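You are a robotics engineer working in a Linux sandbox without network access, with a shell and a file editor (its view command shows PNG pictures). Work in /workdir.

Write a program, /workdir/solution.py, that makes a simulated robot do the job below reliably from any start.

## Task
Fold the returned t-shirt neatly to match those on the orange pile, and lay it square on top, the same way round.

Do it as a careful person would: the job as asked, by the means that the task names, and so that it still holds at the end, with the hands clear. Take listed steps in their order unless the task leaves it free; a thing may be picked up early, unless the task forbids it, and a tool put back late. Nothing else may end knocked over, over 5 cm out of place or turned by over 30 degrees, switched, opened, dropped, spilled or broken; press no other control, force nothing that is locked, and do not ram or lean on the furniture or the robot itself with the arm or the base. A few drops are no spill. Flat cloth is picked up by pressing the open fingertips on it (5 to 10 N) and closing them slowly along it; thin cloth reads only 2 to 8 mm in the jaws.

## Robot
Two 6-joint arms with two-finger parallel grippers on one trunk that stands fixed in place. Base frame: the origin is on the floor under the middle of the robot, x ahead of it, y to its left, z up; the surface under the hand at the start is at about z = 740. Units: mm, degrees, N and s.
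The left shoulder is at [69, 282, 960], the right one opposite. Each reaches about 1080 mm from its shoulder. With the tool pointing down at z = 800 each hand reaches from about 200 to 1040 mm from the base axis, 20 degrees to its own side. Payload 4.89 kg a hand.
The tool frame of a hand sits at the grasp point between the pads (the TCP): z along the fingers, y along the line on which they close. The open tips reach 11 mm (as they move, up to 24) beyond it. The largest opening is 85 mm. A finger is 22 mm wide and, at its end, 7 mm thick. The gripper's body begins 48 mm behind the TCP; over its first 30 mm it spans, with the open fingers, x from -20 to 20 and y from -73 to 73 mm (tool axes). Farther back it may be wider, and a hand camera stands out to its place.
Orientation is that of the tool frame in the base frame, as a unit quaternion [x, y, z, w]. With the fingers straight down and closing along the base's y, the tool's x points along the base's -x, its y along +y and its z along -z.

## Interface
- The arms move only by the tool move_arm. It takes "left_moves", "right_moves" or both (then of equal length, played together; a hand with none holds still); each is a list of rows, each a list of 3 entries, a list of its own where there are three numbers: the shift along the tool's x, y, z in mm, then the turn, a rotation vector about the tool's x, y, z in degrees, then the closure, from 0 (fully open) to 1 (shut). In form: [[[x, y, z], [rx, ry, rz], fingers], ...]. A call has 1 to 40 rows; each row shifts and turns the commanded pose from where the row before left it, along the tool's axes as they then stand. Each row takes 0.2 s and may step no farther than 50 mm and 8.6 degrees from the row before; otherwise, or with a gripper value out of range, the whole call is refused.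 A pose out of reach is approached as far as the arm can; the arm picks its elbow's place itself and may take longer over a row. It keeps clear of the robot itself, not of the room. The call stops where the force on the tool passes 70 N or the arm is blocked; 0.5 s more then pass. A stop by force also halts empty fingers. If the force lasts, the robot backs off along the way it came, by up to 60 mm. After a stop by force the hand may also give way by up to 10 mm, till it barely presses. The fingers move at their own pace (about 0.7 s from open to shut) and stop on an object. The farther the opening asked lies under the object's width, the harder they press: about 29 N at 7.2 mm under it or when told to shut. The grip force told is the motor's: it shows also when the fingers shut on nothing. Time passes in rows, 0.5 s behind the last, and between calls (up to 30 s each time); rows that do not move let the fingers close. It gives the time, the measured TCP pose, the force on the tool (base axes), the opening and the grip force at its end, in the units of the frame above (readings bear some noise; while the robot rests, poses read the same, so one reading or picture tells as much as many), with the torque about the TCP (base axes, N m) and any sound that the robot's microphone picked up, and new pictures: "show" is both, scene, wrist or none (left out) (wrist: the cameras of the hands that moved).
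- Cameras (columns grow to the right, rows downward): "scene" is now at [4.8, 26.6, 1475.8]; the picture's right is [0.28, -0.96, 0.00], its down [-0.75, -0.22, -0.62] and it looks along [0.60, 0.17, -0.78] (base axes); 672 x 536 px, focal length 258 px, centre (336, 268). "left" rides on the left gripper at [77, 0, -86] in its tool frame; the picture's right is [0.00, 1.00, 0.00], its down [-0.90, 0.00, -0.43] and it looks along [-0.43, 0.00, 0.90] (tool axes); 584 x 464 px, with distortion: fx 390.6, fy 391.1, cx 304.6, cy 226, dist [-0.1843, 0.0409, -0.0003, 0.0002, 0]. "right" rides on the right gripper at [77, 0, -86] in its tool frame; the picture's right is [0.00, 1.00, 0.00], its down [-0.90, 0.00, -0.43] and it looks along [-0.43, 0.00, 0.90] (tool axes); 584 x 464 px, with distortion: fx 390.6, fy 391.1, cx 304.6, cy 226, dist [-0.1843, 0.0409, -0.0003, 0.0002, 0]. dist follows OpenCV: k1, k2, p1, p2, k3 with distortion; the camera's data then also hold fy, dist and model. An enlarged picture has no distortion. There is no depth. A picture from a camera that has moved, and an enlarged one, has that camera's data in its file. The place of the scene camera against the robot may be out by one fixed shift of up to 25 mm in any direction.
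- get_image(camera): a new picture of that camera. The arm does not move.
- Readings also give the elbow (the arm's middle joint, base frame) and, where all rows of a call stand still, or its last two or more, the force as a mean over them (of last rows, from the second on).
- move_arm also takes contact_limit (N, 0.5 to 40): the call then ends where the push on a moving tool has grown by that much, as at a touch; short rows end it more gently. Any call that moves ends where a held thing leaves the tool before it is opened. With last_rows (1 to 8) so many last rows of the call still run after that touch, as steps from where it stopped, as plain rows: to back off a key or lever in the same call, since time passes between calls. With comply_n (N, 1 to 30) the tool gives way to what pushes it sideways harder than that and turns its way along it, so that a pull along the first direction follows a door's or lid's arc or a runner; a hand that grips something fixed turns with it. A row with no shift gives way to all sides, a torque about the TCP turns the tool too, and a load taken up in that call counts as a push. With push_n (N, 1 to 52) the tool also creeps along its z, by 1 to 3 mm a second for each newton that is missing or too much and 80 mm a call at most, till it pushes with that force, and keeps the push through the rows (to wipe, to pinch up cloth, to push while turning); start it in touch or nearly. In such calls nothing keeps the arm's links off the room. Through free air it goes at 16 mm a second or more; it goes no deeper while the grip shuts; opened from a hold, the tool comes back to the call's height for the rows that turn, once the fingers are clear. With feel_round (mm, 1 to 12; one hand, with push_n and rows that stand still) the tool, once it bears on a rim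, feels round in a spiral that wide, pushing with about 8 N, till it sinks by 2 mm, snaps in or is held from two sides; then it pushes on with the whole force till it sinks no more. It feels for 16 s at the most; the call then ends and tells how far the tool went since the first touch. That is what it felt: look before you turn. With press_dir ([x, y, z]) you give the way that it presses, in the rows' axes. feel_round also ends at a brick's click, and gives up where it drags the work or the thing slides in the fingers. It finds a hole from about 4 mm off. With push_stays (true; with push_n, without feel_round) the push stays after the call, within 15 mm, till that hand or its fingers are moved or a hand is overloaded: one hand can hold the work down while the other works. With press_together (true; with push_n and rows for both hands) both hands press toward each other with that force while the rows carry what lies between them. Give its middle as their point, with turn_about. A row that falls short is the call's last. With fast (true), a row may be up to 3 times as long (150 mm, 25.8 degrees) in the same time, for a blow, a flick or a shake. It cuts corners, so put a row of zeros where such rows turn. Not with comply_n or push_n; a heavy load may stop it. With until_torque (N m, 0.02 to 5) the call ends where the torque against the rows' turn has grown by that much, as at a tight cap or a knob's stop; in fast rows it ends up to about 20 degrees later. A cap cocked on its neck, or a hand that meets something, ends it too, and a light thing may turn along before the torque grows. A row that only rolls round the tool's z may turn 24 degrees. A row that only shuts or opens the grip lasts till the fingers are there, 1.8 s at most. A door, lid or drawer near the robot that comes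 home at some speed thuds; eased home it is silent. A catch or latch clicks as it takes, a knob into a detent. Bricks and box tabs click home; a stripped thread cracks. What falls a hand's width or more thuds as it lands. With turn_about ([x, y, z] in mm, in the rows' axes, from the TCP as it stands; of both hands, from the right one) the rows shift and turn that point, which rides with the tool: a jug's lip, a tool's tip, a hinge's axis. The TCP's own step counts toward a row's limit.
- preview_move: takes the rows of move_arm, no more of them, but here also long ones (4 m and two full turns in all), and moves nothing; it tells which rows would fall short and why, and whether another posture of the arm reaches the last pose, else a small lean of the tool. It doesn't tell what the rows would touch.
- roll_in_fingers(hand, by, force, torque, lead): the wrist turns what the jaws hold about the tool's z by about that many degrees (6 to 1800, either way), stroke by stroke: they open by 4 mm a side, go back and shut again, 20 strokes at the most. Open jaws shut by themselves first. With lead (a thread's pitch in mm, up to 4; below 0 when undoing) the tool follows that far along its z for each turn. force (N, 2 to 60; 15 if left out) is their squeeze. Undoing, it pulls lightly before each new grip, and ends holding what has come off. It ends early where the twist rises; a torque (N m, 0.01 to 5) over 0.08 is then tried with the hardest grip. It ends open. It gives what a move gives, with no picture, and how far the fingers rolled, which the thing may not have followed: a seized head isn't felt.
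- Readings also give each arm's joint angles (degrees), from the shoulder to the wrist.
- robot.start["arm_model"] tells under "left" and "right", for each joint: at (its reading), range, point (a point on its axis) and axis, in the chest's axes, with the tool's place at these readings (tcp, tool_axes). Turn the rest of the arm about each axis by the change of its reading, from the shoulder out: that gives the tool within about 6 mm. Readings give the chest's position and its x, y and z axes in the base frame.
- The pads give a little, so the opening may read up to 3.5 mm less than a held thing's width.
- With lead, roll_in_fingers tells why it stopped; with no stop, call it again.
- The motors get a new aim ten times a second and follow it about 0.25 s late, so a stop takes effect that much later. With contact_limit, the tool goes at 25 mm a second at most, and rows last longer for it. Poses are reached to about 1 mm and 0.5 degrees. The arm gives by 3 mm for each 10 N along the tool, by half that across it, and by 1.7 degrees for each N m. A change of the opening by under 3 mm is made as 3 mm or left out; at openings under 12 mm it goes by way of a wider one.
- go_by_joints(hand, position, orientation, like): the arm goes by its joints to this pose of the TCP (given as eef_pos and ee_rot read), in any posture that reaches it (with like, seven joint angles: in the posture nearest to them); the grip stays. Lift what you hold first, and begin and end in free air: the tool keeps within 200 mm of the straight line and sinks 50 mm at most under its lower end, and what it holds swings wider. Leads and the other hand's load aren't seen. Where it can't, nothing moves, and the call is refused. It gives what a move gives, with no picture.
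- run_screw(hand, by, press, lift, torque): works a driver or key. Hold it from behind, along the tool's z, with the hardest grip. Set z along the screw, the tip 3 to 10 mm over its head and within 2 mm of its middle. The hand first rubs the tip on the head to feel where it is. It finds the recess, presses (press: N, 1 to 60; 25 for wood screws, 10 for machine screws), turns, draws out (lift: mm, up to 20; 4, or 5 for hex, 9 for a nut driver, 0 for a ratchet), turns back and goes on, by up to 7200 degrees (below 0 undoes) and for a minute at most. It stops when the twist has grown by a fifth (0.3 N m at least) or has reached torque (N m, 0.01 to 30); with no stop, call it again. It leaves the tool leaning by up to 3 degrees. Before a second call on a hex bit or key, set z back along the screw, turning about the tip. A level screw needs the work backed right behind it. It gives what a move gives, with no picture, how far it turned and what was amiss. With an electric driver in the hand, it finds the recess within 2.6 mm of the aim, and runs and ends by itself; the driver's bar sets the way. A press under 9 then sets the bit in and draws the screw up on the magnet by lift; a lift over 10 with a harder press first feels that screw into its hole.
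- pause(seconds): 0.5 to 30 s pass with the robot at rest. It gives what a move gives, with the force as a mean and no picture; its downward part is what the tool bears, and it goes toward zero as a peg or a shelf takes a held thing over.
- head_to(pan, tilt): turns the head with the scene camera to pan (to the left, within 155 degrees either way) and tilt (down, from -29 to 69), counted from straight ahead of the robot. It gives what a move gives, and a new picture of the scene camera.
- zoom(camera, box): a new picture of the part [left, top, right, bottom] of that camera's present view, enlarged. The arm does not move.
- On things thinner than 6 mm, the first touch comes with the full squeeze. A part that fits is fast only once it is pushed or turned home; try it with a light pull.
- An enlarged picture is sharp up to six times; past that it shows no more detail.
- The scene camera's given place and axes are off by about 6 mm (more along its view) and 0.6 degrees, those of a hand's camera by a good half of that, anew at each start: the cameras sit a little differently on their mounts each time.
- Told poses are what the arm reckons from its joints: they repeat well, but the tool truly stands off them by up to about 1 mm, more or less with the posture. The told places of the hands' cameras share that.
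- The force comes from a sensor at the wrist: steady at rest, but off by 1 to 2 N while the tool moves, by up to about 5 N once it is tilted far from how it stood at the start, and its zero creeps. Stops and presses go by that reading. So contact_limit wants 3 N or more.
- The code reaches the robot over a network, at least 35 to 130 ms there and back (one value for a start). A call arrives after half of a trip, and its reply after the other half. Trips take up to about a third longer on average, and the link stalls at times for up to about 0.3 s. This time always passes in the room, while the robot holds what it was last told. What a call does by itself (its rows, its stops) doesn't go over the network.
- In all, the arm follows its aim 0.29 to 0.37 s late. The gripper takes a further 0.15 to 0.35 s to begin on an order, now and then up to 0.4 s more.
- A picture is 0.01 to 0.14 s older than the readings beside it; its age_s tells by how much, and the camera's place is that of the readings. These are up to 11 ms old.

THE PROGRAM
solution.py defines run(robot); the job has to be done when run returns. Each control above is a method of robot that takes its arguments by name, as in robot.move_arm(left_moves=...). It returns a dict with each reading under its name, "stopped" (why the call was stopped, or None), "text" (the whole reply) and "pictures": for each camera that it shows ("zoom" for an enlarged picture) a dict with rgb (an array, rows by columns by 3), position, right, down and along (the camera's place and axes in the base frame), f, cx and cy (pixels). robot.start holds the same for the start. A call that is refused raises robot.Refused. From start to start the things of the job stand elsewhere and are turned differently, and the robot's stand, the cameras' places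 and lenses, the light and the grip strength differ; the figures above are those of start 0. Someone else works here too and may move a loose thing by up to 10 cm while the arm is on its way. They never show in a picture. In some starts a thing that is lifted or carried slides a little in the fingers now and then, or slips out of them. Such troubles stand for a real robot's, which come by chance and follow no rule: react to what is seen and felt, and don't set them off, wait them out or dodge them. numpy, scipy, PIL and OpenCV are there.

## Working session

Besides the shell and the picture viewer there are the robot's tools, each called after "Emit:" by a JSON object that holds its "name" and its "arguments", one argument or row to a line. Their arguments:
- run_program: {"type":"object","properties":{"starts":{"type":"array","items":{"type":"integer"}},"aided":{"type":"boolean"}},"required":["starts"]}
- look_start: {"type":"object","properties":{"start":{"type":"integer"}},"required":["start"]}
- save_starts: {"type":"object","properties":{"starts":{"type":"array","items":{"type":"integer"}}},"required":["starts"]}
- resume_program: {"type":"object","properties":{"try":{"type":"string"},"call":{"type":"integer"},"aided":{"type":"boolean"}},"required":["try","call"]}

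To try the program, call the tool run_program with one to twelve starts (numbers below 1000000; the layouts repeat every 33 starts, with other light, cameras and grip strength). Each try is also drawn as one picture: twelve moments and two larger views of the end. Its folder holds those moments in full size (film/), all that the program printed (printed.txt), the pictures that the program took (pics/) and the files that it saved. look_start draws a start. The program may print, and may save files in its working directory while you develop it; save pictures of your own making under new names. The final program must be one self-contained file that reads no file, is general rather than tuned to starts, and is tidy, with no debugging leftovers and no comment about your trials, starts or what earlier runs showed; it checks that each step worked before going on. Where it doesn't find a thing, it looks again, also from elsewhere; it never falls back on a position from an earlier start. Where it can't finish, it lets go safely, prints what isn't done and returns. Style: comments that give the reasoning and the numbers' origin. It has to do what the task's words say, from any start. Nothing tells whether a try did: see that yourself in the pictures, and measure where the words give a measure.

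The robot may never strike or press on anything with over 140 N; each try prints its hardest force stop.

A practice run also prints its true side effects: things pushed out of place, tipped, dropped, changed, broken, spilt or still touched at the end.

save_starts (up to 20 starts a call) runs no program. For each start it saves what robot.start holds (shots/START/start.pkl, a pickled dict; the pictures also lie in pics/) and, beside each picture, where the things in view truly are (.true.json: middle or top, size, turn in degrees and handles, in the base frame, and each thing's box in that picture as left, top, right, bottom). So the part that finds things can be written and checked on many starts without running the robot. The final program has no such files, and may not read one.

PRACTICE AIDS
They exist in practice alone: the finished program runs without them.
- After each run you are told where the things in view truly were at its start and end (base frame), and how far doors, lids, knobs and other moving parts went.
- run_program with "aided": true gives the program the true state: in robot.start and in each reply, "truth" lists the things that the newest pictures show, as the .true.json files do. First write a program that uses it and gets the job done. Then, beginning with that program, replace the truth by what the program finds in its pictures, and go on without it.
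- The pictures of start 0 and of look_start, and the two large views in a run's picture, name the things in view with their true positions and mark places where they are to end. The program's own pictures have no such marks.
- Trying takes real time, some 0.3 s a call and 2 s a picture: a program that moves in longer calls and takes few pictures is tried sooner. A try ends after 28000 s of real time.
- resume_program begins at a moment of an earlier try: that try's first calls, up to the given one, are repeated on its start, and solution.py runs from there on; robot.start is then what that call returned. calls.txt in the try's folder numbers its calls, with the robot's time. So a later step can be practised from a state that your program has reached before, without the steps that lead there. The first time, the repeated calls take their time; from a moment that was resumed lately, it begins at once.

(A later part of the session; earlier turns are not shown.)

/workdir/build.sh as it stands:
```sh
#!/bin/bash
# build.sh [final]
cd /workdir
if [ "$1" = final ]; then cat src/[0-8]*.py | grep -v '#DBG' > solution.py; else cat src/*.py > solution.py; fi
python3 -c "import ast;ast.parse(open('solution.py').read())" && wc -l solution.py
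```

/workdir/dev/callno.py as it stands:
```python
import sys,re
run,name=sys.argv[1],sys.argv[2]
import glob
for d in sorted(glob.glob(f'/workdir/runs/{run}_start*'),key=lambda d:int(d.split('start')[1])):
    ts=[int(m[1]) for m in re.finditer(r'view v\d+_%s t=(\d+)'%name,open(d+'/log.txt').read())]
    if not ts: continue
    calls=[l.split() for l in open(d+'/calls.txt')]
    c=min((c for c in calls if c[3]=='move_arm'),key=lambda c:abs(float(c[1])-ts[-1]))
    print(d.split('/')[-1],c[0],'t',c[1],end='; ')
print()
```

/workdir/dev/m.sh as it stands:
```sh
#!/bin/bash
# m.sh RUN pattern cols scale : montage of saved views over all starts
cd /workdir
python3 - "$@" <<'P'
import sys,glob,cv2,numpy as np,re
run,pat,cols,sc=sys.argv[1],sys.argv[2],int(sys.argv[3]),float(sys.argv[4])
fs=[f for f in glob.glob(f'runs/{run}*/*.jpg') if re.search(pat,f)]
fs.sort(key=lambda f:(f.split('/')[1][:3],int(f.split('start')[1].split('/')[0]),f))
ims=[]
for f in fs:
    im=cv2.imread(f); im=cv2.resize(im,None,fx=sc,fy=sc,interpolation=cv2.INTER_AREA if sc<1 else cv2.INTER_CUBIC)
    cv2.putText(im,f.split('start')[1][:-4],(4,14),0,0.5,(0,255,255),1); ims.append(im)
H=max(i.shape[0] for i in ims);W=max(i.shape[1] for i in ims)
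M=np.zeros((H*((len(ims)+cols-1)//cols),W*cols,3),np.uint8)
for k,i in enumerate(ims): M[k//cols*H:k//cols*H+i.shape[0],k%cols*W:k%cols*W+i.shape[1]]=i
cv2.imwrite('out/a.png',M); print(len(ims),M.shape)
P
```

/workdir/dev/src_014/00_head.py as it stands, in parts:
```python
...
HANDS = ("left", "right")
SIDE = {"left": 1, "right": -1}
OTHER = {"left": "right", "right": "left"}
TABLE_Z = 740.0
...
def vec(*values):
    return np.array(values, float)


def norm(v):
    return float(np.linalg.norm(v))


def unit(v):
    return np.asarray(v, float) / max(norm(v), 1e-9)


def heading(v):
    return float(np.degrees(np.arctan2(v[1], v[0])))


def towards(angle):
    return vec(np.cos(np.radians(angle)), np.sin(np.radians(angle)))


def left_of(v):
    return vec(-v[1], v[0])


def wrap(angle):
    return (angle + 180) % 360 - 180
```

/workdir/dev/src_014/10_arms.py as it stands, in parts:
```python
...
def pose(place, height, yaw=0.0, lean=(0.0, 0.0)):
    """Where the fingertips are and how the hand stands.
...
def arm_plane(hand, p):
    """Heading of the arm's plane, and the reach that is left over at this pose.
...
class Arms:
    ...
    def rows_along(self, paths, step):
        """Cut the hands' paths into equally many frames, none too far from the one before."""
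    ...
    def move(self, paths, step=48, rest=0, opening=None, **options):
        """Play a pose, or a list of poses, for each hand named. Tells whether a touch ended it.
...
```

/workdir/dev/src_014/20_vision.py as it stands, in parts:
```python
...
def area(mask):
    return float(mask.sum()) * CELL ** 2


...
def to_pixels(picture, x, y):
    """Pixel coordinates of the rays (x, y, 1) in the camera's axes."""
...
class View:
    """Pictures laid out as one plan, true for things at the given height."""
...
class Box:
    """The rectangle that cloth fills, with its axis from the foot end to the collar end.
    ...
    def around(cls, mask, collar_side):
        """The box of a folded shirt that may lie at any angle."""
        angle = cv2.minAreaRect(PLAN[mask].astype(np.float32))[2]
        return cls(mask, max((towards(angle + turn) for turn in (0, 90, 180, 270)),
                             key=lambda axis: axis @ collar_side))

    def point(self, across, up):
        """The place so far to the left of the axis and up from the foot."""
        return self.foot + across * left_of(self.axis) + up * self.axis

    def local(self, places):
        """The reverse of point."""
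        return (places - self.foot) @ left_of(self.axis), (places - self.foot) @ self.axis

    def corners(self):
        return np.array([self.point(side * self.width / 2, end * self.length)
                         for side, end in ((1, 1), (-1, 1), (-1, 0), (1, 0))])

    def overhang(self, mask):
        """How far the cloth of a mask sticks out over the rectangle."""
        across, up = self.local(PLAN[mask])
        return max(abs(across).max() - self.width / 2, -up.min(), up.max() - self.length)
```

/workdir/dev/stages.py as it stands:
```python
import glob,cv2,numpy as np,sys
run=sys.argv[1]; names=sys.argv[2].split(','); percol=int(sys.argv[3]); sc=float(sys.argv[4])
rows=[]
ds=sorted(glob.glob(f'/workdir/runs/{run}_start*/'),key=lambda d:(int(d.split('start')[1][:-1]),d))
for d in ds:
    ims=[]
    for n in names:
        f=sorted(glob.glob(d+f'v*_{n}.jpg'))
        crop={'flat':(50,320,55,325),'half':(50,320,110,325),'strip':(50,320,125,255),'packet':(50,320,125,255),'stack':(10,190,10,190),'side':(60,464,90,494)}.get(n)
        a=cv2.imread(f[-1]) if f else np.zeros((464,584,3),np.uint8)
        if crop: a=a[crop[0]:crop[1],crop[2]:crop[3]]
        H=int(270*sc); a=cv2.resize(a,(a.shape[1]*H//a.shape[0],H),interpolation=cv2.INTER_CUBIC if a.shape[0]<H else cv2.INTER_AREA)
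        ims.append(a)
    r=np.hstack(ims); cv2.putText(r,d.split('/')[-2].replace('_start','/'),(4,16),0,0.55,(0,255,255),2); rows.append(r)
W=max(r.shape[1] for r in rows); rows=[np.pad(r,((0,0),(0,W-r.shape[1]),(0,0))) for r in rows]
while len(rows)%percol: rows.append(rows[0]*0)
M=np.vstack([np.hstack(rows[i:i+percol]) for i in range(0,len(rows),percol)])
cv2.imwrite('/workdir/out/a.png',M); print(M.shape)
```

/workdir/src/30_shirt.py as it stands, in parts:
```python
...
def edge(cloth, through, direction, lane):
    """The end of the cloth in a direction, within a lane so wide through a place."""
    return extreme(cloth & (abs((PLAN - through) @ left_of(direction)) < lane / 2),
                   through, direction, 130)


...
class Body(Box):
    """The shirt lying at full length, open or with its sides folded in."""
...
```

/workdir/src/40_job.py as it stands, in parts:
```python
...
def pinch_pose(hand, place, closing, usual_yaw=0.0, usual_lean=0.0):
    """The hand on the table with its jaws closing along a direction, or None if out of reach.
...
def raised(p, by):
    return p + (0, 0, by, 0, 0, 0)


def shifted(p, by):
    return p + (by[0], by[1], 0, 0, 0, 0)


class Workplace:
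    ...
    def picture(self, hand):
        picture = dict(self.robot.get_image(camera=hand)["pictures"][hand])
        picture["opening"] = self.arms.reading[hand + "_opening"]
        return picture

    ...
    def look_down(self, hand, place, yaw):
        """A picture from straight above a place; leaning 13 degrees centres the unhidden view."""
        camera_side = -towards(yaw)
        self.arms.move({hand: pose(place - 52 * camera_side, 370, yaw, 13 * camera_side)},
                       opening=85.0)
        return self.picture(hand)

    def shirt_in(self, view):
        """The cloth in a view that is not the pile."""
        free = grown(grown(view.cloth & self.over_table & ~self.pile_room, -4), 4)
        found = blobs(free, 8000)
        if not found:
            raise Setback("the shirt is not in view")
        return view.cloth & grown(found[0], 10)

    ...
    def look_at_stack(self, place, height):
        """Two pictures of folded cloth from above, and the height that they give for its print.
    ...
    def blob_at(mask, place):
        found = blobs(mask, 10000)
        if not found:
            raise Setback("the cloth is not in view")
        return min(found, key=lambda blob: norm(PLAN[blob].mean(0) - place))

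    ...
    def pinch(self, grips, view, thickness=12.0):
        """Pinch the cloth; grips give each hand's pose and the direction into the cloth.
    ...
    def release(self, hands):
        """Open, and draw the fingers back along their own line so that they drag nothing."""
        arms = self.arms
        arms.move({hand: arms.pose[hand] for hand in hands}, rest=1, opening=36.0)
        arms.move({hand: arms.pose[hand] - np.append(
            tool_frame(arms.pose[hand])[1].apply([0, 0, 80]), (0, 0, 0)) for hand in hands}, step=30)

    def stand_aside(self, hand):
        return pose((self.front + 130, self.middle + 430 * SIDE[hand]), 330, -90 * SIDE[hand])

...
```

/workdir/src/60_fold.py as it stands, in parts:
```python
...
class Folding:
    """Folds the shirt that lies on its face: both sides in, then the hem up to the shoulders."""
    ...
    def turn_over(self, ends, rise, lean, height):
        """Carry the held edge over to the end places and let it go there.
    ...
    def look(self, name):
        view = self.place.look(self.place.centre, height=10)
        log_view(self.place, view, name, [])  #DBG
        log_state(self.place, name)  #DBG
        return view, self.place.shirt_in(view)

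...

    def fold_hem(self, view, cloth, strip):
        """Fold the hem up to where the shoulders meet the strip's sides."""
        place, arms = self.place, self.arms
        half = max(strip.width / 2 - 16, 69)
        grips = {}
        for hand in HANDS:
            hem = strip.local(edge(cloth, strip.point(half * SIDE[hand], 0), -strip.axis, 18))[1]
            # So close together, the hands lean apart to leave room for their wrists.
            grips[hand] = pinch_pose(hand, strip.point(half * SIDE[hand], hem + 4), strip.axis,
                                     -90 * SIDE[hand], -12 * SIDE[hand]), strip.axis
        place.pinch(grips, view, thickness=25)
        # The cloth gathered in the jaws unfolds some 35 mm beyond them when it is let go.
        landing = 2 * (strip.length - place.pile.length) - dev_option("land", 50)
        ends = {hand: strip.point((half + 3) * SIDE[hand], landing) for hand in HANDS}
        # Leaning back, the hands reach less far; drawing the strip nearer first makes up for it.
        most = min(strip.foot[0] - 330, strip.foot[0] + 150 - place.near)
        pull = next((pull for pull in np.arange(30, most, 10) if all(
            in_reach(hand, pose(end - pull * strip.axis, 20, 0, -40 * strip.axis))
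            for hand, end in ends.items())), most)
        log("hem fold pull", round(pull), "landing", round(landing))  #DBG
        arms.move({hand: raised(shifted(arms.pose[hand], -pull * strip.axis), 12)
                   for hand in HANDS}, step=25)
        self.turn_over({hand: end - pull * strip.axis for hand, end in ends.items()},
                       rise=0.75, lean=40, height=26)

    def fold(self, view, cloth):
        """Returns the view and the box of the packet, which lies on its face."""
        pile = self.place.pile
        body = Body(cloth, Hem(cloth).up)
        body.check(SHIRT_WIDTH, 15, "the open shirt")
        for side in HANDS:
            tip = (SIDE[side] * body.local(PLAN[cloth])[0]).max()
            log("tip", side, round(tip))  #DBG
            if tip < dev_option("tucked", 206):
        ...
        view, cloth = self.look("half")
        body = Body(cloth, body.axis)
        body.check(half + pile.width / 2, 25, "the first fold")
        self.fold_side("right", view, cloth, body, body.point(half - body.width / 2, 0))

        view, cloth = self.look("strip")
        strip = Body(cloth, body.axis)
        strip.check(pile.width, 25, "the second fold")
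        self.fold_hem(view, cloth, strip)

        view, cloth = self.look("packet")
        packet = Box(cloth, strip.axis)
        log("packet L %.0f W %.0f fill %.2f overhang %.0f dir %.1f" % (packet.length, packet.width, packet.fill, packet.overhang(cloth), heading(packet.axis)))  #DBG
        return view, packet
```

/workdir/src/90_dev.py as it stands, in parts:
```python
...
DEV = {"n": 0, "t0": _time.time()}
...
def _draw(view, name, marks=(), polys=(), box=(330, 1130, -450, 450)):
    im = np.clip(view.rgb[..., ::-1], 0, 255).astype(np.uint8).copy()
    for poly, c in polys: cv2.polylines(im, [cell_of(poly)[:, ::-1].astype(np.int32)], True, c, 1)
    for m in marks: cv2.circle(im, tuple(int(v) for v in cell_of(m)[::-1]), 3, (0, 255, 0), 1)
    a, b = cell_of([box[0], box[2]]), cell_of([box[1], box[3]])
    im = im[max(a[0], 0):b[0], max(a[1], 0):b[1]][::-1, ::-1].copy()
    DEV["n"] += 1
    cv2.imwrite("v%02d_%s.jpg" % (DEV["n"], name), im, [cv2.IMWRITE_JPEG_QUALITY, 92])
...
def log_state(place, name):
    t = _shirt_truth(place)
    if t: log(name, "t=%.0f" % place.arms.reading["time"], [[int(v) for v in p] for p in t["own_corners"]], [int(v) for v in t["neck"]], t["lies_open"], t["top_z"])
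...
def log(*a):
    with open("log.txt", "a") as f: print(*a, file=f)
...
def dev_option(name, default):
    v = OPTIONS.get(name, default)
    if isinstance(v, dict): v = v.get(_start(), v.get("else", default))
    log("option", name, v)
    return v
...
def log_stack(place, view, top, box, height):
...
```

```bash
cd /workdir; python3 dev/callno.py 018 strip; head -3 runs/016_start14/calls.txt runs/017_start9/calls.txt; head -3 runs/016_start14/log.txt runs/017_start9/log.txt;  python3 dev/stages.py 018 flat,strip 4 1.3
```

```text
018_start1 118 t 229.4; 018_start2 118 t 229.7; 018_start3 105 t 199.4; 018_start7 105 t 207.0; 018_start10 131 t 248.1; 018_start11 90 t 173.3; 018_start14 131 t 242.9; 018_start17 119 t 220.1; 018_start19 168 t 318.0; 018_start24 135 t 247.2; 018_start27 157 t 295.4; 
==> runs/016_start14/calls.txt <==
1 3.7 s move_arm
2 3.8 s get_image
3 3.8 s get_image

==> runs/017_start9/calls.txt <==
1 3.6 s move_arm
2 3.7 s get_image
3 3.8 s get_image
==> runs/016_start14/log.txt <==
view v01_flat t=160 call=
flat t=160 [[500, -190, 742], [485, 125, 749], [788, 142, 741], [800, -221, 741]] [909, -6, 742] 0.92 775.0
the open shirt L 431 W 317 (315) dir 4.2 fill 0.98 neck [ 44. -64.] [437. 426.] foot [483. -33.]

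==> runs/017_start9/log.txt <==
view v01_flat t=158 call=
flat t=158 [[424, -344, 742], [427, -33, 742], [721, -10, 741], [720, -338, 741]] [839, -169, 742] 0.91 775.0
the open shirt L 423 W 321 (315) dir 2.1 fill 0.99 neck [ 52. -58.] [429. 422.] foot [ 420. -182.]
(1053, 2080, 3)
```

View /workdir/out/a.png

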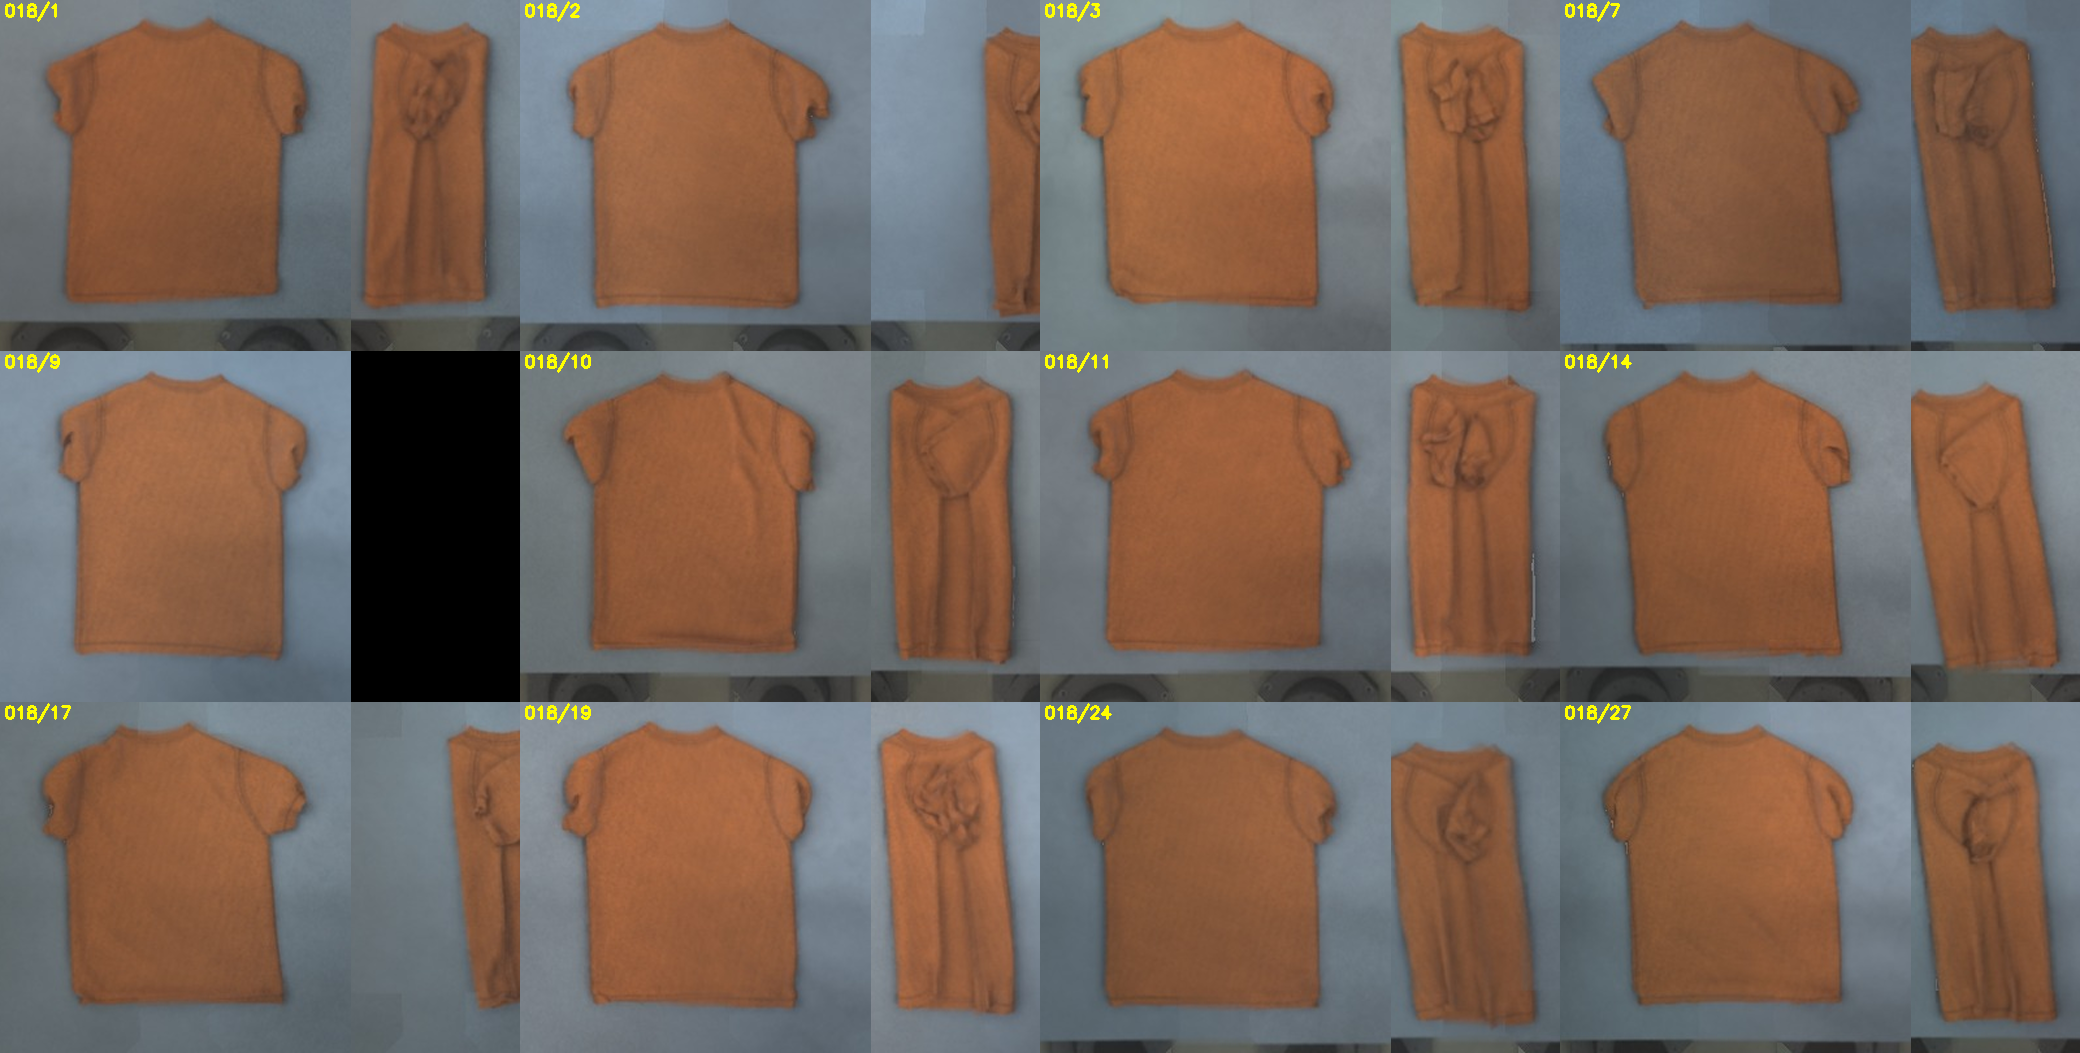

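```bash
cd /workdir; cp -r src dev/src_018
python3 - <<'P'
import re
s=open('src/60_fold.py').read()
a=s.index('    def fold_hem(');b=s.index('    def fold(self')
s=s[:a]+'''    def fold_collar(self, view, cloth, strip):
        """Fold the upper half over onto the lower one, which brings the chest and collar on top."""
        place, arms = self.place, self.arms
        half = max(strip.width / 2 - 16, 69)
        # The roll of the fold takes up some 35 mm of the length.
        fold = strip.length - place.pile.length - dev_option("roll", 35)
        grips, ends = {}, {}
        for hand in HANDS:
            across = half * SIDE[hand]
            shoulder = edge(cloth, strip.point(across, strip.length), strip.axis, 18)
            up = strip.local(shoulder)[1] - dev_option("shoulder", 10)
            # So close together, the hands lean apart to leave room for their wrists.
            grips[hand] = pinch_pose(hand, strip.point(across, up), strip.axis,
                                     -90 * SIDE[hand], -12 * SIDE[hand]), -strip.axis
            ends[hand] = strip.point(across + 3 * SIDE[hand], 2 * fold - up + 44)
        place.pinch(grips, view, thickness=25)
        # Leaning back, the hands need room before the trunk; drawing the strip away gives it.
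        pull = np.clip(490 - ends["left"][0], 20, 70) * strip.axis
        arms.move({hand: raised(shifted(arms.pose[hand], pull), 12) for hand in HANDS}, step=25)
        self.turn_over({hand: end + pull for hand, end in ends.items()},
                       rise=0.75, lean=40, height=26)

'''+s[b:]
s=s.replace('self.fold_hem(view, cloth, strip)','self.fold_collar(view, cloth, strip)').replace('packet = Box(cloth, strip.axis)','packet = Box(cloth, -strip.axis)')
open('src/60_fold.py','w').write(s)
P
cat > src/70_stack.py <<'P'

# ---------------------------------------------------------------- onto the pile

class Tow:
    """Plans a hand's way when it tows flat cloth, which follows like a trailer.

    The axle is the point of the cloth that never slides sideways, two thirds of the way back.
    """

    def __init__(self, grip, forward, length):
        self.arm = 2 / 3 * length
        self.course = heading(forward)
        self.axle = grip[:2] - self.arm * forward
        self.twist = grip[3] - self.course
        self.poses = []

    def go(self, distance, height, lean=0.0):
        forward = towards(self.course)
        self.axle = self.axle + distance * forward
        self.poses.append(pose(self.axle + self.arm * forward, height, self.course + self.twist,
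                               -lean * forward))

    def swing(self, turn, height):
        steps = int(abs(turn) / 8) + 1
        for _ in range(steps):
            self.course += turn / steps
            self.go(0, height)

    def go_to(self, axle, height):
        self.swing(wrap(heading(axle - self.axle) - self.course), height)
        self.go(norm(axle - self.axle), height)


class Stacking:
    """Slides the packet over the table and up onto the pile: hanging from one hand it would buckle."""

    def __init__(self, place):
        self.place = place
        self.arms = place.arms
        self.hand = place.carrier

    def look_at_packet(self, near, collar_side, name="packet"):
        place = self.place
        view = View([place.look_down(self.hand, near, -90 * SIDE[self.hand])], 18)
        cloth = place.shirt_in(view)
        packet = Box.around(cloth, collar_side)
        log_packet(place, view, cloth, packet, name)  #DBG
        return view, packet

    def bring_beside(self, view, packet):
        """Tow the packet by its fold to the pile's side, and turn it the same way round."""
        place, hand, pile, side = self.place, self.hand, self.place.pile, SIDE[self.hand]
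        self.arms.move({OTHER[hand]: place.stand_aside(OTHER[hand])})
        grip = pinch_pose(hand, packet.point(0, 6), packet.axis, -90 * side)
        place.pinch({hand: (grip, packet.axis)}, view, thickness=40)
        tow = Tow(grip, -packet.axis, packet.length - 20)
        inward = -side * np.sign(pile.axis[0]) * left_of(pile.axis)
        goal = pile.centre + 290 * inward + 35 * pile.axis
        goal[0] = max(goal[0], place.front + 200)
        tow.go(40, 22)
        tow.go_to(goal, 22)
        tow.swing(wrap(heading(-pile.axis) - tow.course), 22)
        tow.go(25, 14, lean=dev_option("lean1", 25))
        self.arms.move({hand: tow.poses}, step=25)
        place.release([hand])
        return goal - 45 * pile.axis

    def climb(self, view, packet):
        """Tow the packet by its side edge, lifted over the pile's edge, to the pile's other side."""
        place, hand, pile = self.place, self.hand, self.place.pile
        way = SIDE[hand] * np.sign(pile.axis[0])
        up = packet.length / 2 + dev_option("balance", 0)
        forward = way * left_of(packet.axis)
        grip = pinch_pose(hand, packet.point(way * (packet.width / 2 - 8), up), forward)
        place.pinch({hand: (grip, -forward)}, view, thickness=40)
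        tow = Tow(grip, forward, packet.width - 20)
        up += (pile.length - packet.length) / 2
        top, high = place.pile_height, place.pile_height + dev_option("high", 50)
        tow.go_to(pile.point(-way * (pile.width / 2 + 25 + tow.arm), up), 22)
        tow.swing(wrap(heading(way * left_of(pile.axis)) - tow.course), 22)
        tow.go(5, high)
        tow.go(75, high)
        tow.go(pile.width - 55 - 22, top + 16, lean=dev_option("lean2", 35))
        self.arms.move({hand: tow.poses}, step=20)
        log_zoom(place, "towed")  #DBG
        place.release([hand])

    def inspect(self):
        place, pile = self.place, self.place.pile
        pictures, height = place.look_at_stack(pile.centre, place.pile_height + 30)
        view = View(pictures, (height or place.pile_height + 30) - 8)
        top = place.blob_at(view.cloth, pile.centre)
        box = Box(top, pile.axis)
        log_stack(place, view, top, box, height)  #DBG

    def stack(self, view, packet):
        near = self.bring_beside(view, packet)
        self.climb(*self.look_at_packet(near, self.place.pile.axis, "beside"))
        self.inspect()

P
cat >> src/90_dev.py <<'P'
def log_packet(place, view, cloth, packet, name):
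    log(name, "L %.0f W %.0f fill %.2f overhang %.0f dir %.1f" % (packet.length, packet.width, packet.fill, packet.overhang(cloth), heading(packet.axis)), "centre", packet.centre.round(), "in pile frame", np.round(place.pile.local(packet.centre)), "print", area(cloth & ~view.orange))
    c = packet.centre
    _draw(view, name, polys=[(packet.corners(), (0, 255, 0))], box=(c[0] - 200, c[0] + 200, c[1] - 200, c[1] + 200))
    log("view v%02d_%s t=%.0f" % (DEV["n"], name, place.arms.reading["time"]))
    log_state(place, name)
def log_zoom(place, name):
    a = place.arms; h = place.carrier
    P = np.append(a.place(h), TABLE_Z + 40)
    pic = place.robot.head_to(pan=heading(P), tilt=48)["pictures"]["scene"]
    P = P - pic["position"]
    u, v = to_pixels(pic, P @ pic["right"] / (P @ pic["along"]), P @ pic["down"] / (P @ pic["along"]))
    z = place.robot.zoom(camera="scene", box=[int(u - 70), int(v - 70), int(u + 70), int(v + 70)])["pictures"]["zoom"]
    DEV["n"] += 1
    cv2.imwrite("v%02d_%s.jpg" % (DEV["n"], name), cv2.resize(z["rgb"][..., ::-1], (400, 400), interpolation=cv2.INTER_AREA))
P
cat > src/95_opt.py <<'P'
OPTIONS = {"from": "018", "prelay": False}
def resumed(place):
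    f = Folding(place)
    view, cloth = f.look("strip")
    strip = Body(cloth, vec(1, 0))
    f.fold_collar(view, cloth, strip)
    s = Stacking(place)
    s.stack(*s.look_at_packet(strip.point(0, 110), -strip.axis))
P
./build.sh; sed -n 125,135p runs/018_start14/calls.txt
```

```text
1305 solution.py
125 229.2 s move_arm
126 230.9 s move_arm
127 232.6 s move_arm
128 236.3 s move_arm
129 238.0 s move_arm
130 239.4 s move_arm
131 242.9 s move_arm
132 242.9 s get_image
133 243.0 s get_image
134 243.7 s get_image
135 246.3 s move_arm
```

Emit:
{"name": "resume_program", "arguments": {
  "try": "018_start14",
  "call": 131,
  "aided": true
}}

```text
start 14: the program ran to its end; ended at 330 s after 48 calls; force stops 0; side effects: none; picture: runs/019_start14/film.png
truly, at the start (base frame, mm): returned t-shirt middle [710.0, -101.0, 762.0], its own corners (two of the hem, then the upper outer ends) [[680.0, -67.0, 741.0], [698.0, -112.0, 762.0], [660.0, -7.0, 743.0], [652.0, -157.0, 741.0]], the middle of its top edge [833.0, -69.0, 744.0], 24% lying open
truly, at the end (base frame, mm): returned t-shirt middle [748.0, -688.0, 793.0], its own corners (two of the hem, then the upper outer ends) [[784.0, -615.0, 792.0], [809.0, -684.0, 793.0], [798.0, -666.0, 787.0], [755.0, -613.0, 790.0]], the middle of its top edge [864.0, -645.0, 783.0], 29% lying open; folded orange t-shirt middle [770.0, -710.0, 771.0], turned -55.0 degrees; folded orange t-shirt middle [771.0, -699.0, 750.0], turned -59.0 degrees
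```

```bash
cd /workdir; cat runs/019_start14/log.txt; dev/m.sh 019 'v0' 4 1.3; python3 - <<'P'
import cv2,glob,numpy as np
fs=sorted(glob.glob('/workdir/runs/019_start14/v0*.jpg'))
ims=[cv2.resize(i,(i.shape[1]*440//i.shape[0],440),interpolation=cv2.INTER_CUBIC) for i in map(cv2.imread,fs)]
W=max(i.shape[1] for i in ims); ims=[np.pad(i,((0,0),(0,W-i.shape[1]),(0,0))) for i in ims]
while len(ims)%3: ims.append(ims[0]*0)
cv2.imwrite('/workdir/out/a.png',np.vstack([np.hstack(ims[i:i+3]) for i in range(0,len(ims),3)]))
P
```

```text
view v01_strip t=244 call=
strip t=244 [[480, -84, 755], [473, -9, 763], [795, -14, 752], [788, 56, 759]] [888, 32, 742] 0.52 766.0
option roll 35
option shoulder 10
option shoulder 10
packet L 239 W 182 fill 0.95 overhang 3 dir -168.0 centre [582. -30.] in pile frame [658. 319.] print 4904.0
view v02_packet t=268
packet t=268 [[547, -75, 750], [540, -13, 755], [544, -29, 746], [571, -87, 749]] [476, -40, 742] 0.29 777.0
option lean1 25
beside L 238 W 180 fill 0.93 overhang 4 dir 22.2 centre [ 594. -500.] in pile frame [254.  79.] print 4636.0
view v03_beside t=298
beside t=298 [[632, -441, 750], [648, -503, 757], [643, -487, 746], [605, -435, 749]] [706, -464, 742] 0.28 777.0
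option balance 0
option high 50
option lean2 35
stack h 28 L 229 W 198 fill 0.93 turn -3.9 foot [8. 3.] overhang 19 print 4320 [ 0. 28.]
stack t=323 [[784, -615, 792], [809, -684, 793], [798, -666, 787], [755, -613, 790]] [864, -645, 783] 0.29 818.0
truth corners [[105.0, 20.0], [-60.0, 6.0], [-93.0, 225.0], [92.0, 222.0]] neck [-13. 231.] top 36.0
6 (1206, 3036, 3)
```

View /workdir/out/a.png

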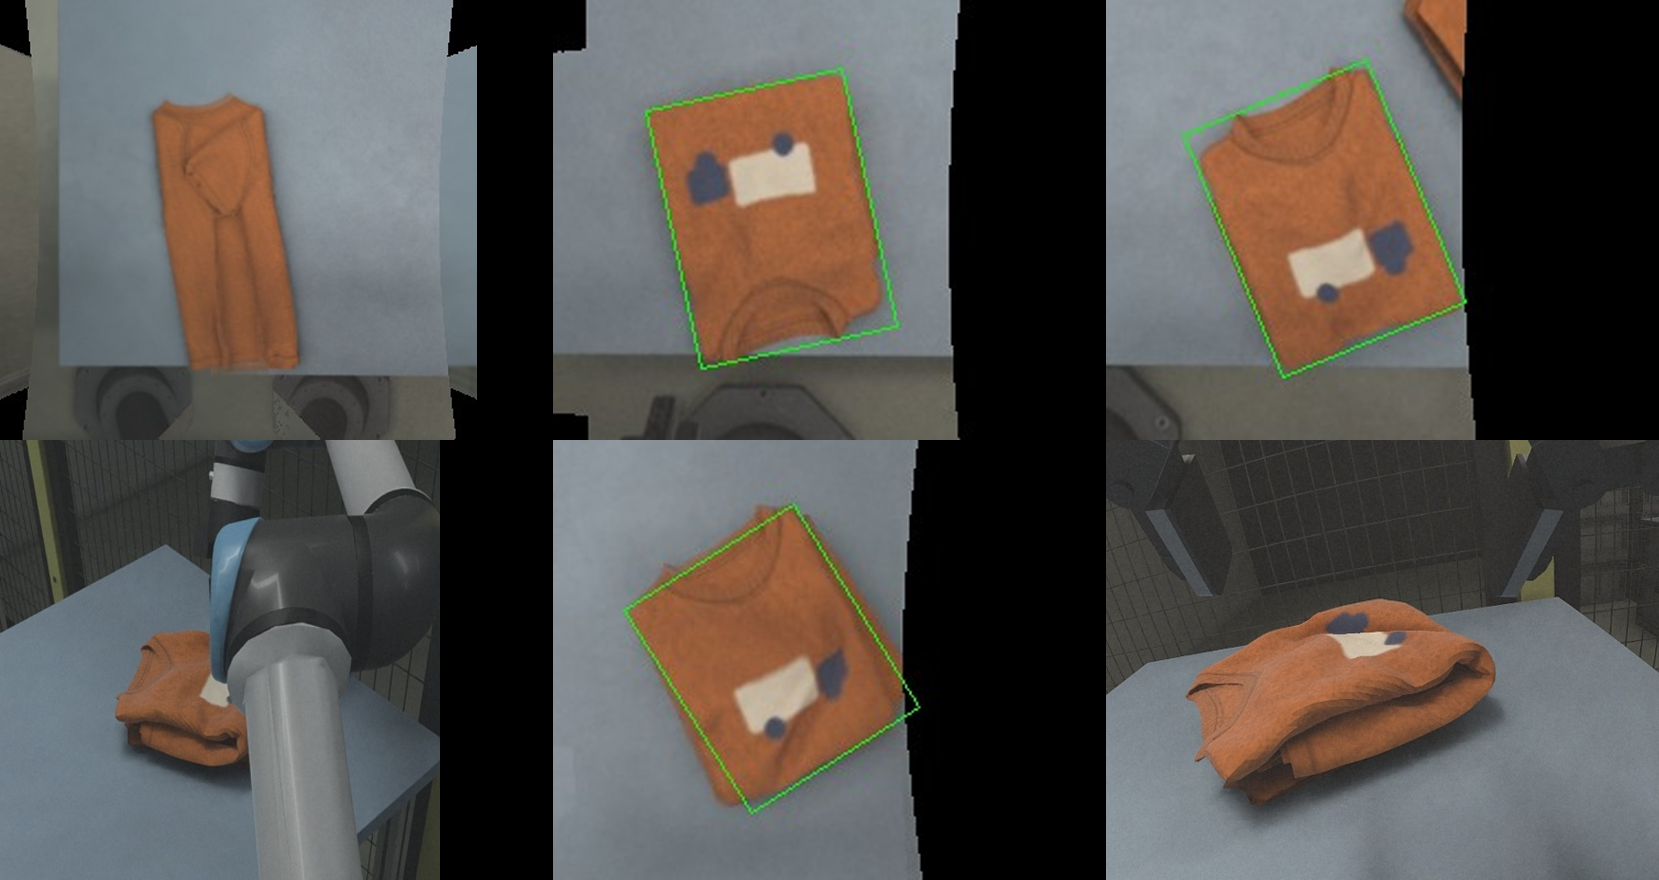

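```bash
cd /workdir; tail -14 runs/019_start14/calls_log.txt | cut -c1-150; python3 dev/callno.py 019 beside; tail -22 runs/019_start14/calls.txt
```

```text
t=292.6 real=226 r [511, -526, 14, -58, 21, 13] miss 3.7 F[0.7, 1.8, 0.0] open 36.4 gf 0 | 
t=293.9 real=229 r [482, -544, 87, -58, 21, 13] miss 3.5 F[0.5, 1.6, -0.1] open 36.4 gf 0 | 
t=298.4 real=232 r [618, -406, 370, 90, 0, -13] miss 1.3 F[-0.1, 0.0, 0.5] open 84.7 gf 0 | 
t=301.6 real=236 r [625, -576, 100, 22, 0, 0] miss 3.3 F[0.6, -0.3, 0.7] open 45.8 gf 0 | 
moved? gone 0 come 0 of 19304
t=303.2 real=239 r [625, -576, 44, 22, 0, 0] miss 3.6 F[0.3, 0.5, 0.6] open 45.8 gf 0 | 
t=306.0 real=250 r [625, -576, -8, 22, 0, 0] miss 15.9 F[0.0, 0.0, 3.8] open 45.8 gf 1 | stopped in row 11 (right hand): the force on the tool changed
t=307.7 real=264 r [625, -576, 7, 22, 0, 0] miss 3.8 F[0.4, 1.8, 9.9] open 4.5 gf 31 | 
t=314.2 real=319 r [790, -756, 60, 32, -19, 30] miss 2.4 F[-0.1, 1.3, -0.4] open 3.8 gf 31 | 
t=317.6 real=342 r [790, -756, 60, 32, -19, 30] miss 2.2 F[0.4, 0.9, -0.6] open 36.0 gf 0 | 
t=318.9 real=345 r [814, -795, 125, 32, -19, 30] miss 2.1 F[0.2, 0.8, -0.2] open 36.0 gf 0 | 
t=321.5 real=347 r [684, -617, 370, 90, 0, -13] miss 1.3 F[-0.4, -0.3, -0.1] open 85.0 gf 0 | 
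t=323.4 real=349 r [824, -617, 370, 90, 0, -13] miss 1.8 F[-0.2, -0.5, 0.5] open 85.0 gf 0 | 
t=329.5 real=356 r [694, -529, 150, -90, 12, -38] miss 1.8 F[0.5, -0.2, 0.9] open 85.0 gf 0 | 
019_start14 159 t 298.4; 
158 293.9 s move_arm
159 298.4 s move_arm
160 298.5 s get_image
161 299.0 s get_image
162 301.6 s move_arm
163 301.6 s get_image
164 303.2 s move_arm
165 306.0 s move_arm
166 307.7 s move_arm
167 314.2 s move_arm
168 315.8 s head_to
169 315.9 s zoom
170 317.6 s move_arm
171 318.9 s move_arm
172 321.5 s move_arm
173 321.5 s get_image
174 323.4 s move_arm
175 323.5 s get_image
176 324.3 s get_image
177 324.4 s get_image
178 329.5 s move_arm
179 329.6 s get_image
```

```bash
cd /workdir; cat >> src/90_dev.py <<'P'
def dev_film(place, poses, step):
    a = place.arms; h = place.carrier; o = OTHER[h]
    if not OPTIONS.get("film"):
        a.move({h: poses}, step=step); return
    spot = vec(880, -200); d = unit(place.pile.centre - spot)
    a.move({o: [pose(spot, 300, 0), pose(spot, 130, heading(-d), 65 * d)]})
    fine = [w for w, _, _ in a.rows_along({h: np.array(poses)}, step)[h]]
    ims = []
    for chunk in [fine[:-16]] + [fine[i:i + 2 or None] for i in range(-16, 0, 2)]:
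        if len(chunk): a.move({h: chunk}, step=step * 1.05)
        pic = place.picture(o)
        P = np.append(place.pile.centre + (-50, 60), TABLE_Z + 50) - pic["position"]
        u, v = to_pixels(pic, P @ pic["right"] / (P @ pic["along"]), P @ pic["down"] / (P @ pic["along"]))
        r = place.robot.zoom(camera=o, box=[int(u - 130), int(v - 90), int(u + 130), int(v + 90)])
        ims.append(cv2.resize(r["pictures"]["zoom"]["rgb"][..., ::-1], (520, 360), interpolation=cv2.INTER_AREA))
        log("film", np.round(a.pose[h]), [(t["centre"][:2], t["yaw"]) for t in r.get("truth") or [] if t["name"].startswith("folded")])
    DEV["n"] += 1
    cv2.imwrite("film%02d.jpg" % DEV["n"], np.vstack([np.hstack(ims[i:i + 3]) for i in (0, 3, 6)]))
P
python3 - <<'P'
s=open('/workdir/src/70_stack.py').read()
s=s.replace('''        self.arms.move({hand: tow.poses}, step=20)
        log_zoom(place, "towed")  #DBG
''','''        dev_film(place, tow.poses, 20)
''')
s=s.replace('''        tow.go(pile.width - 55 - 22, top + 16, lean=dev_option("lean2", 35))
''','''        tow.go(pile.width - 55 - 22, top + dev_option("low", 16), lean=dev_option("lean2", 35))
''')
open('/workdir/src/70_stack.py','w').write(s)
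P
cat > src/95_opt.py <<'P'
OPTIONS = {"from": "018", "prelay": False, "film": True, "low": 26}
def resumed(place):
    s = Stacking(place)
    s.climb(*s.look_at_packet(vec(594, -500), place.pile.axis, "beside"))
    s.inspect()
P
./build.sh
```

```text
1319 solution.py
```

Emit:
{"name": "resume_program", "arguments": {
  "try": "019_start14",
  "call": 159,
  "aided": true
}}

```text
start 14: the program crashed; ended at 320 s after 12 calls; force stops 0; side effects: return tee is still touched; picture: runs/020_start14/film.png
truly, at the start (base frame, mm): returned t-shirt middle [710.0, -101.0, 762.0], its own corners (two of the hem, then the upper outer ends) [[680.0, -67.0, 741.0], [698.0, -112.0, 762.0], [660.0, -7.0, 743.0], [652.0, -157.0, 741.0]], the middle of its top edge [833.0, -69.0, 744.0], 24% lying open
truly, at the end (base frame, mm): returned t-shirt middle [660.0, -538.0, 754.0], its own corners (two of the hem, then the upper outer ends) [[674.0, -463.0, 750.0], [716.0, -516.0, 753.0], [702.0, -502.0, 745.0], [647.0, -468.0, 749.0]], the middle of its top edge [755.0, -460.0, 742.0], 28% lying open; folded orange t-shirt middle [766.0, -692.0, 750.0], turned -60.0 degrees; folded orange t-shirt middle [761.0, -697.0, 771.0], turned -57.0 degrees
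Traceback (most recent call last):
  File "solution.py", line 1143, in run
    if dev_resume(place): return  #DBG
       ~~~~~~~~~~^^^^^^^
  File "solution.py", line 1233, in dev_resume
    try: resumed(place)
         ~~~~~~~^^^^^^^
  File "solution.py", line 1318, in resumed
    s.climb(*s.look_at_packet(vec(594, -500), place.pile.axis, "beside"))
    ~~~~~~~^^^^^^^^^^^^^^^^^^^^^^^^^^^^^^^^^^^^^^^^^^^^^^^^^^^^^^^^^^^^^^
  File "solution.py", line 1123, in climb
    dev_film(place, tow.poses, 20)
    ~~~~~~~~^^^^^^^^^^^^^^^^^^^^^^
  File "solution.py", line 1310, in dev_film
    r = place.robot.zoom(camera=o, box=[int(u - 130), int(v - 90), int(u + 130), int(v + 90)])
Refused: -87 is not a number from 0 to 464
```

```bash
cd /workdir; cat runs/020_start14/log.txt; ls runs/020_start14
```

```text
beside L 237 W 179 fill 0.93 overhang 4 dir 21.9 centre [ 594. -500.] in pile frame [253.  80.] print 4672.0
view v01_beside t=299
beside t=299 [[632, -441, 750], [648, -503, 757], [643, -487, 746], [605, -435, 749]] [706, -464, 742] 0.28 777.0
option balance 0
option high 50
option low 26
option lean2 35
calls.txt
calls_log.txt
film
film.png
log.txt
pics
place.pkl
printed.txt
solution.py
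v01_beside.jpg
```

```bash
cd /workdir; python3 - <<'P'
s=open('/workdir/src/90_dev.py').read()
s=s.replace('pose(spot, 130, heading(-d), 65 * d)','pose(spot, 130, heading(-d), 88 * d)')
s=s.replace('''        r = place.robot.zoom(camera=o,''','''        u, v = np.clip(u, 131, 450), np.clip(v, 91, 370)
        r = place.robot.zoom(camera=o,''')
open('/workdir/src/90_dev.py','w').write(s)
P
./build.sh
```

```text
1320 solution.py
```

Emit:
{"name": "resume_program", "arguments": {
  "try": "019_start14",
  "call": 159,
  "aided": true
}}

```text
start 14: the program ran to its end; ended at 309 s after 8 calls; force stops 0; side effects: return tee is still touched; picture: runs/021_start14/film.png
truly, at the start (base frame, mm): returned t-shirt middle [710.0, -101.0, 762.0], its own corners (two of the hem, then the upper outer ends) [[680.0, -67.0, 741.0], [698.0, -112.0, 762.0], [660.0, -7.0, 743.0], [652.0, -157.0, 741.0]], the middle of its top edge [833.0, -69.0, 744.0], 24% lying open
truly, at the end (base frame, mm): returned t-shirt middle [593.0, -515.0, 753.0], its own corners (two of the hem, then the upper outer ends) [[637.0, -454.0, 750.0], [655.0, -515.0, 755.0], [648.0, -499.0, 746.0], [611.0, -447.0, 749.0]], the middle of its top edge [712.0, -479.0, 742.0], 28% lying open; folded orange t-shirt middle [766.0, -692.0, 750.0], turned -60.0 degrees; folded orange t-shirt middle [761.0, -697.0, 771.0], turned -57.0 degrees
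SETBACK a place is out of reach
```

```bash
cd /workdir; cat runs/021_start14/log.txt; cp runs/021_start14/film0*.jpg out/a.jpg
```

```text
beside L 237 W 179 fill 0.93 overhang 4 dir 21.9 centre [ 595. -500.] in pile frame [253.  80.] print 4668.0
view v01_beside t=299
beside t=299 [[632, -441, 750], [648, -503, 757], [643, -487, 746], [605, -435, 749]] [706, -464, 742] 0.28 777.0
option balance 0
option high 50
option low 26
option lean2 35
SETBACK a place is out of reachcp: cannot stat 'runs/021_start14/film0*.jpg': No such file or directory
```

View /workdir/out/a.jpg

```text
The path /workdir/out/a.jpg does not exist. Please provide a valid path.
```

```bash
cd /workdir; sed -i 's/spot = vec(880, -200)/spot = vec(820, -200)/; s/pose(spot, 300, 0), pose(spot, 130, heading(-d), 88 \* d)/pose(spot, 300, 0, 30 * d), pose(spot, 130, heading(-d), 88 * d)/' src/90_dev.py; ./build.sh; cat dev/lib.py; python3 - <<'P'
import sys; sys.path.insert(0,'/workdir/dev')
from lib import *
for spot in (vec(820,-200),vec(760,-200),vec(700,-220)):
    d=unit(vec(754,-699)-spot)
    print([round(arm_plane('left',p)[1]) for p in np.linspace(pose(spot,300,0,30*d),pose(spot,130,heading(-d),88*d),5)])
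P
```

```text
1320 solution.py
import glob,pickle,json,os,cv2,numpy as np
src=''.join(open(f).read() for f in sorted(glob.glob('/workdir/src/*.py')))
exec(src,globals())
def load_pic(path):
    d=json.load(open(path[:-4]+'.json')); 
    p={k:(np.array(v) if isinstance(v,list) else v) for k,v in d.items()}
    p['rgb']=cv2.imread(path)[...,::-1].copy(); return p
[-45, 1, 33, 41, -39]
[17, 70, 105, 105, 31]
[64, 124, 160, 155, 96]
```

```bash
cd /workdir; sed -i 's/spot = vec(820, -200)/spot = vec(755, -200)/' src/90_dev.py; ./build.sh
```

```text
1320 solution.py
```

Emit:
{"name": "resume_program", "arguments": {
  "try": "019_start14",
  "call": 159,
  "aided": true
}}

```text
start 14: the program ran to its end; ended at 315 s after 9 calls; force stops 0; side effects: return tee is still touched; picture: runs/022_start14/film.png
truly, at the start (base frame, mm): returned t-shirt middle [710.0, -101.0, 762.0], its own corners (two of the hem, then the upper outer ends) [[680.0, -67.0, 741.0], [698.0, -112.0, 762.0], [660.0, -7.0, 743.0], [652.0, -157.0, 741.0]], the middle of its top edge [833.0, -69.0, 744.0], 24% lying open
truly, at the end (base frame, mm): returned t-shirt middle [593.0, -515.0, 753.0], its own corners (two of the hem, then the upper outer ends) [[637.0, -454.0, 750.0], [654.0, -515.0, 755.0], [647.0, -499.0, 746.0], [610.0, -447.0, 749.0]], the middle of its top edge [711.0, -478.0, 742.0], 28% lying open; folded orange t-shirt middle [766.0, -692.0, 750.0], turned -60.0 degrees; folded orange t-shirt middle [761.0, -697.0, 771.0], turned -57.0 degrees
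SETBACK a move was cut short: stopped in row 26 (left hand): the arm was blocked; the commanded pose is now the measured one
```

```bash
cd /workdir; cat runs/022_start14/log.txt; cp runs/022_start14/film0*.jpg out/a.jpg
```

```text
beside L 236 W 180 fill 0.93 overhang 4 dir 21.8 centre [ 594. -500.] in pile frame [253.  79.] print 4676.0
view v01_beside t=299
beside t=299 [[632, -441, 750], [648, -503, 757], [643, -487, 746], [605, -435, 749]] [706, -464, 742] 0.28 777.0
option balance 0
option high 50
option low 26
option lean2 35
STOP t=314.5 stopped in row 26 (left hand): the arm was blocked; the commanded pose is now the measured one
SETBACK a move was cut short: stopped in row 26 (left hand): the arm was blocked; the commanded pose is now the measured onecp: cannot stat 'runs/022_start14/film0*.jpg': No such file or directory
```

View /workdir/out/a.jpg

```text
The path /workdir/out/a.jpg does not exist. Please provide a valid path.
```

```bash
cd /workdir; tail -2 runs/022_start14/calls_log.txt; sed -i 's/spot = vec(755, -200)/spot = vec(780, -200)/; s/pose(spot, 130, heading(-d), 88 \* d)/pose(spot, 230, heading(-d), 66 * d)/' src/90_dev.py; ./build.sh
```

```text
t=308.4 real=30 r [625, -576, 7, 22, 0, 0] miss 3.7 F[0.4, 0.4, 7.7] open 4.9 gf 31 | 
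t=314.5 real=70 l [755, -200, 130, 90, 0, -88] miss 11.9 F[0.1, -0.7, 1.9] open 85.0 gf 0 | stopped in row 26 (left hand): the arm was blocked; the commanded pose is now the measured one
1320 solution.py
```

Emit:
{"name": "resume_program", "arguments": {
  "try": "019_start14",
  "call": 159,
  "aided": true
}}

```text
start 14: the program ran to its end; ended at 342 s after 46 calls; force stops 0; side effects: none; picture: runs/023_start14/film.png
truly, at the start (base frame, mm): returned t-shirt middle [710.0, -101.0, 762.0], its own corners (two of the hem, then the upper outer ends) [[680.0, -67.0, 741.0], [698.0, -112.0, 762.0], [660.0, -7.0, 743.0], [652.0, -157.0, 741.0]], the middle of its top edge [833.0, -69.0, 744.0], 24% lying open
truly, at the end (base frame, mm): returned t-shirt middle [742.0, -688.0, 794.0], its own corners (two of the hem, then the upper outer ends) [[774.0, -609.0, 792.0], [803.0, -684.0, 794.0], [790.0, -662.0, 787.0], [747.0, -608.0, 790.0]], the middle of its top edge [856.0, -642.0, 783.0], 29% lying open; folded orange t-shirt middle [766.0, -704.0, 771.0], turned -56.0 degrees; folded orange t-shirt middle [768.0, -696.0, 750.0], turned -59.0 degrees
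```

```bash
cd /workdir; cat runs/023_start14/log.txt; cp runs/023_start14/film0*.jpg out/a.jpg
```

```text
beside L 236 W 180 fill 0.93 overhang 4 dir 21.8 centre [ 594. -500.] in pile frame [253.  79.] print 4676.0
view v01_beside t=299
beside t=299 [[632, -441, 750], [648, -503, 757], [643, -487, 746], [605, -435, 749]] [706, -464, 742] 0.28 777.0
option balance 0
option high 50
option low 26
option lean2 35
film [ 715. -583.   22.   48.   -0.    0.] [([766.0, -692.0], -60.0), ([761.0, -697.0], -57.0)]
film [ 693. -602.   22.   32.   -0.    0.] [([766.0, -692.0], -60.0), ([761.0, -697.0], -57.0)]
film [ 694. -604.   58.   32.    0.    0.] [([761.0, -697.0], -57.0), ([766.0, -692.0], -60.0)]
film [ 695. -606.   94.   32.   -0.    0.] [([761.0, -697.0], -57.0), ([766.0, -692.0], -60.0)]
film [ 715. -638.   94.   32.    0.    0.] [([761.0, -697.0], -57.0), ([766.0, -692.0], -60.0)]
film [ 735. -669.   94.   32.   -0.    0.] [([761.0, -697.0], -57.0), ([766.0, -692.0], -60.0)]
film [ 753. -698.   86.   32.   -6.   10.] [([761.0, -697.0], -57.0), ([766.0, -692.0], -60.0)]
film [ 772. -727.   78.   32.  -12.   20.] [([765.0, -703.0], -56.0), ([768.0, -695.0], -59.0)]
film [ 790. -756.   70.   32.  -19.   30.] [([766.0, -704.0], -56.0), ([768.0, -696.0], -59.0)]
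stack h 31 L 227 W 196 fill 0.93 turn -3.7 foot [14.  1.] overhang 22 print 4368 [-2. 24.]
stack t=335 [[774, -609, 792], [803, -684, 794], [790, -662, 787], [747, -608, 790]] [856, -642, 783] 0.29 823.0
truth corners [[104.0, 14.0], [-62.0, 5.0], [-88.0, 224.0], [97.0, 216.0]] neck [ -6. 226.] top 41.0
```

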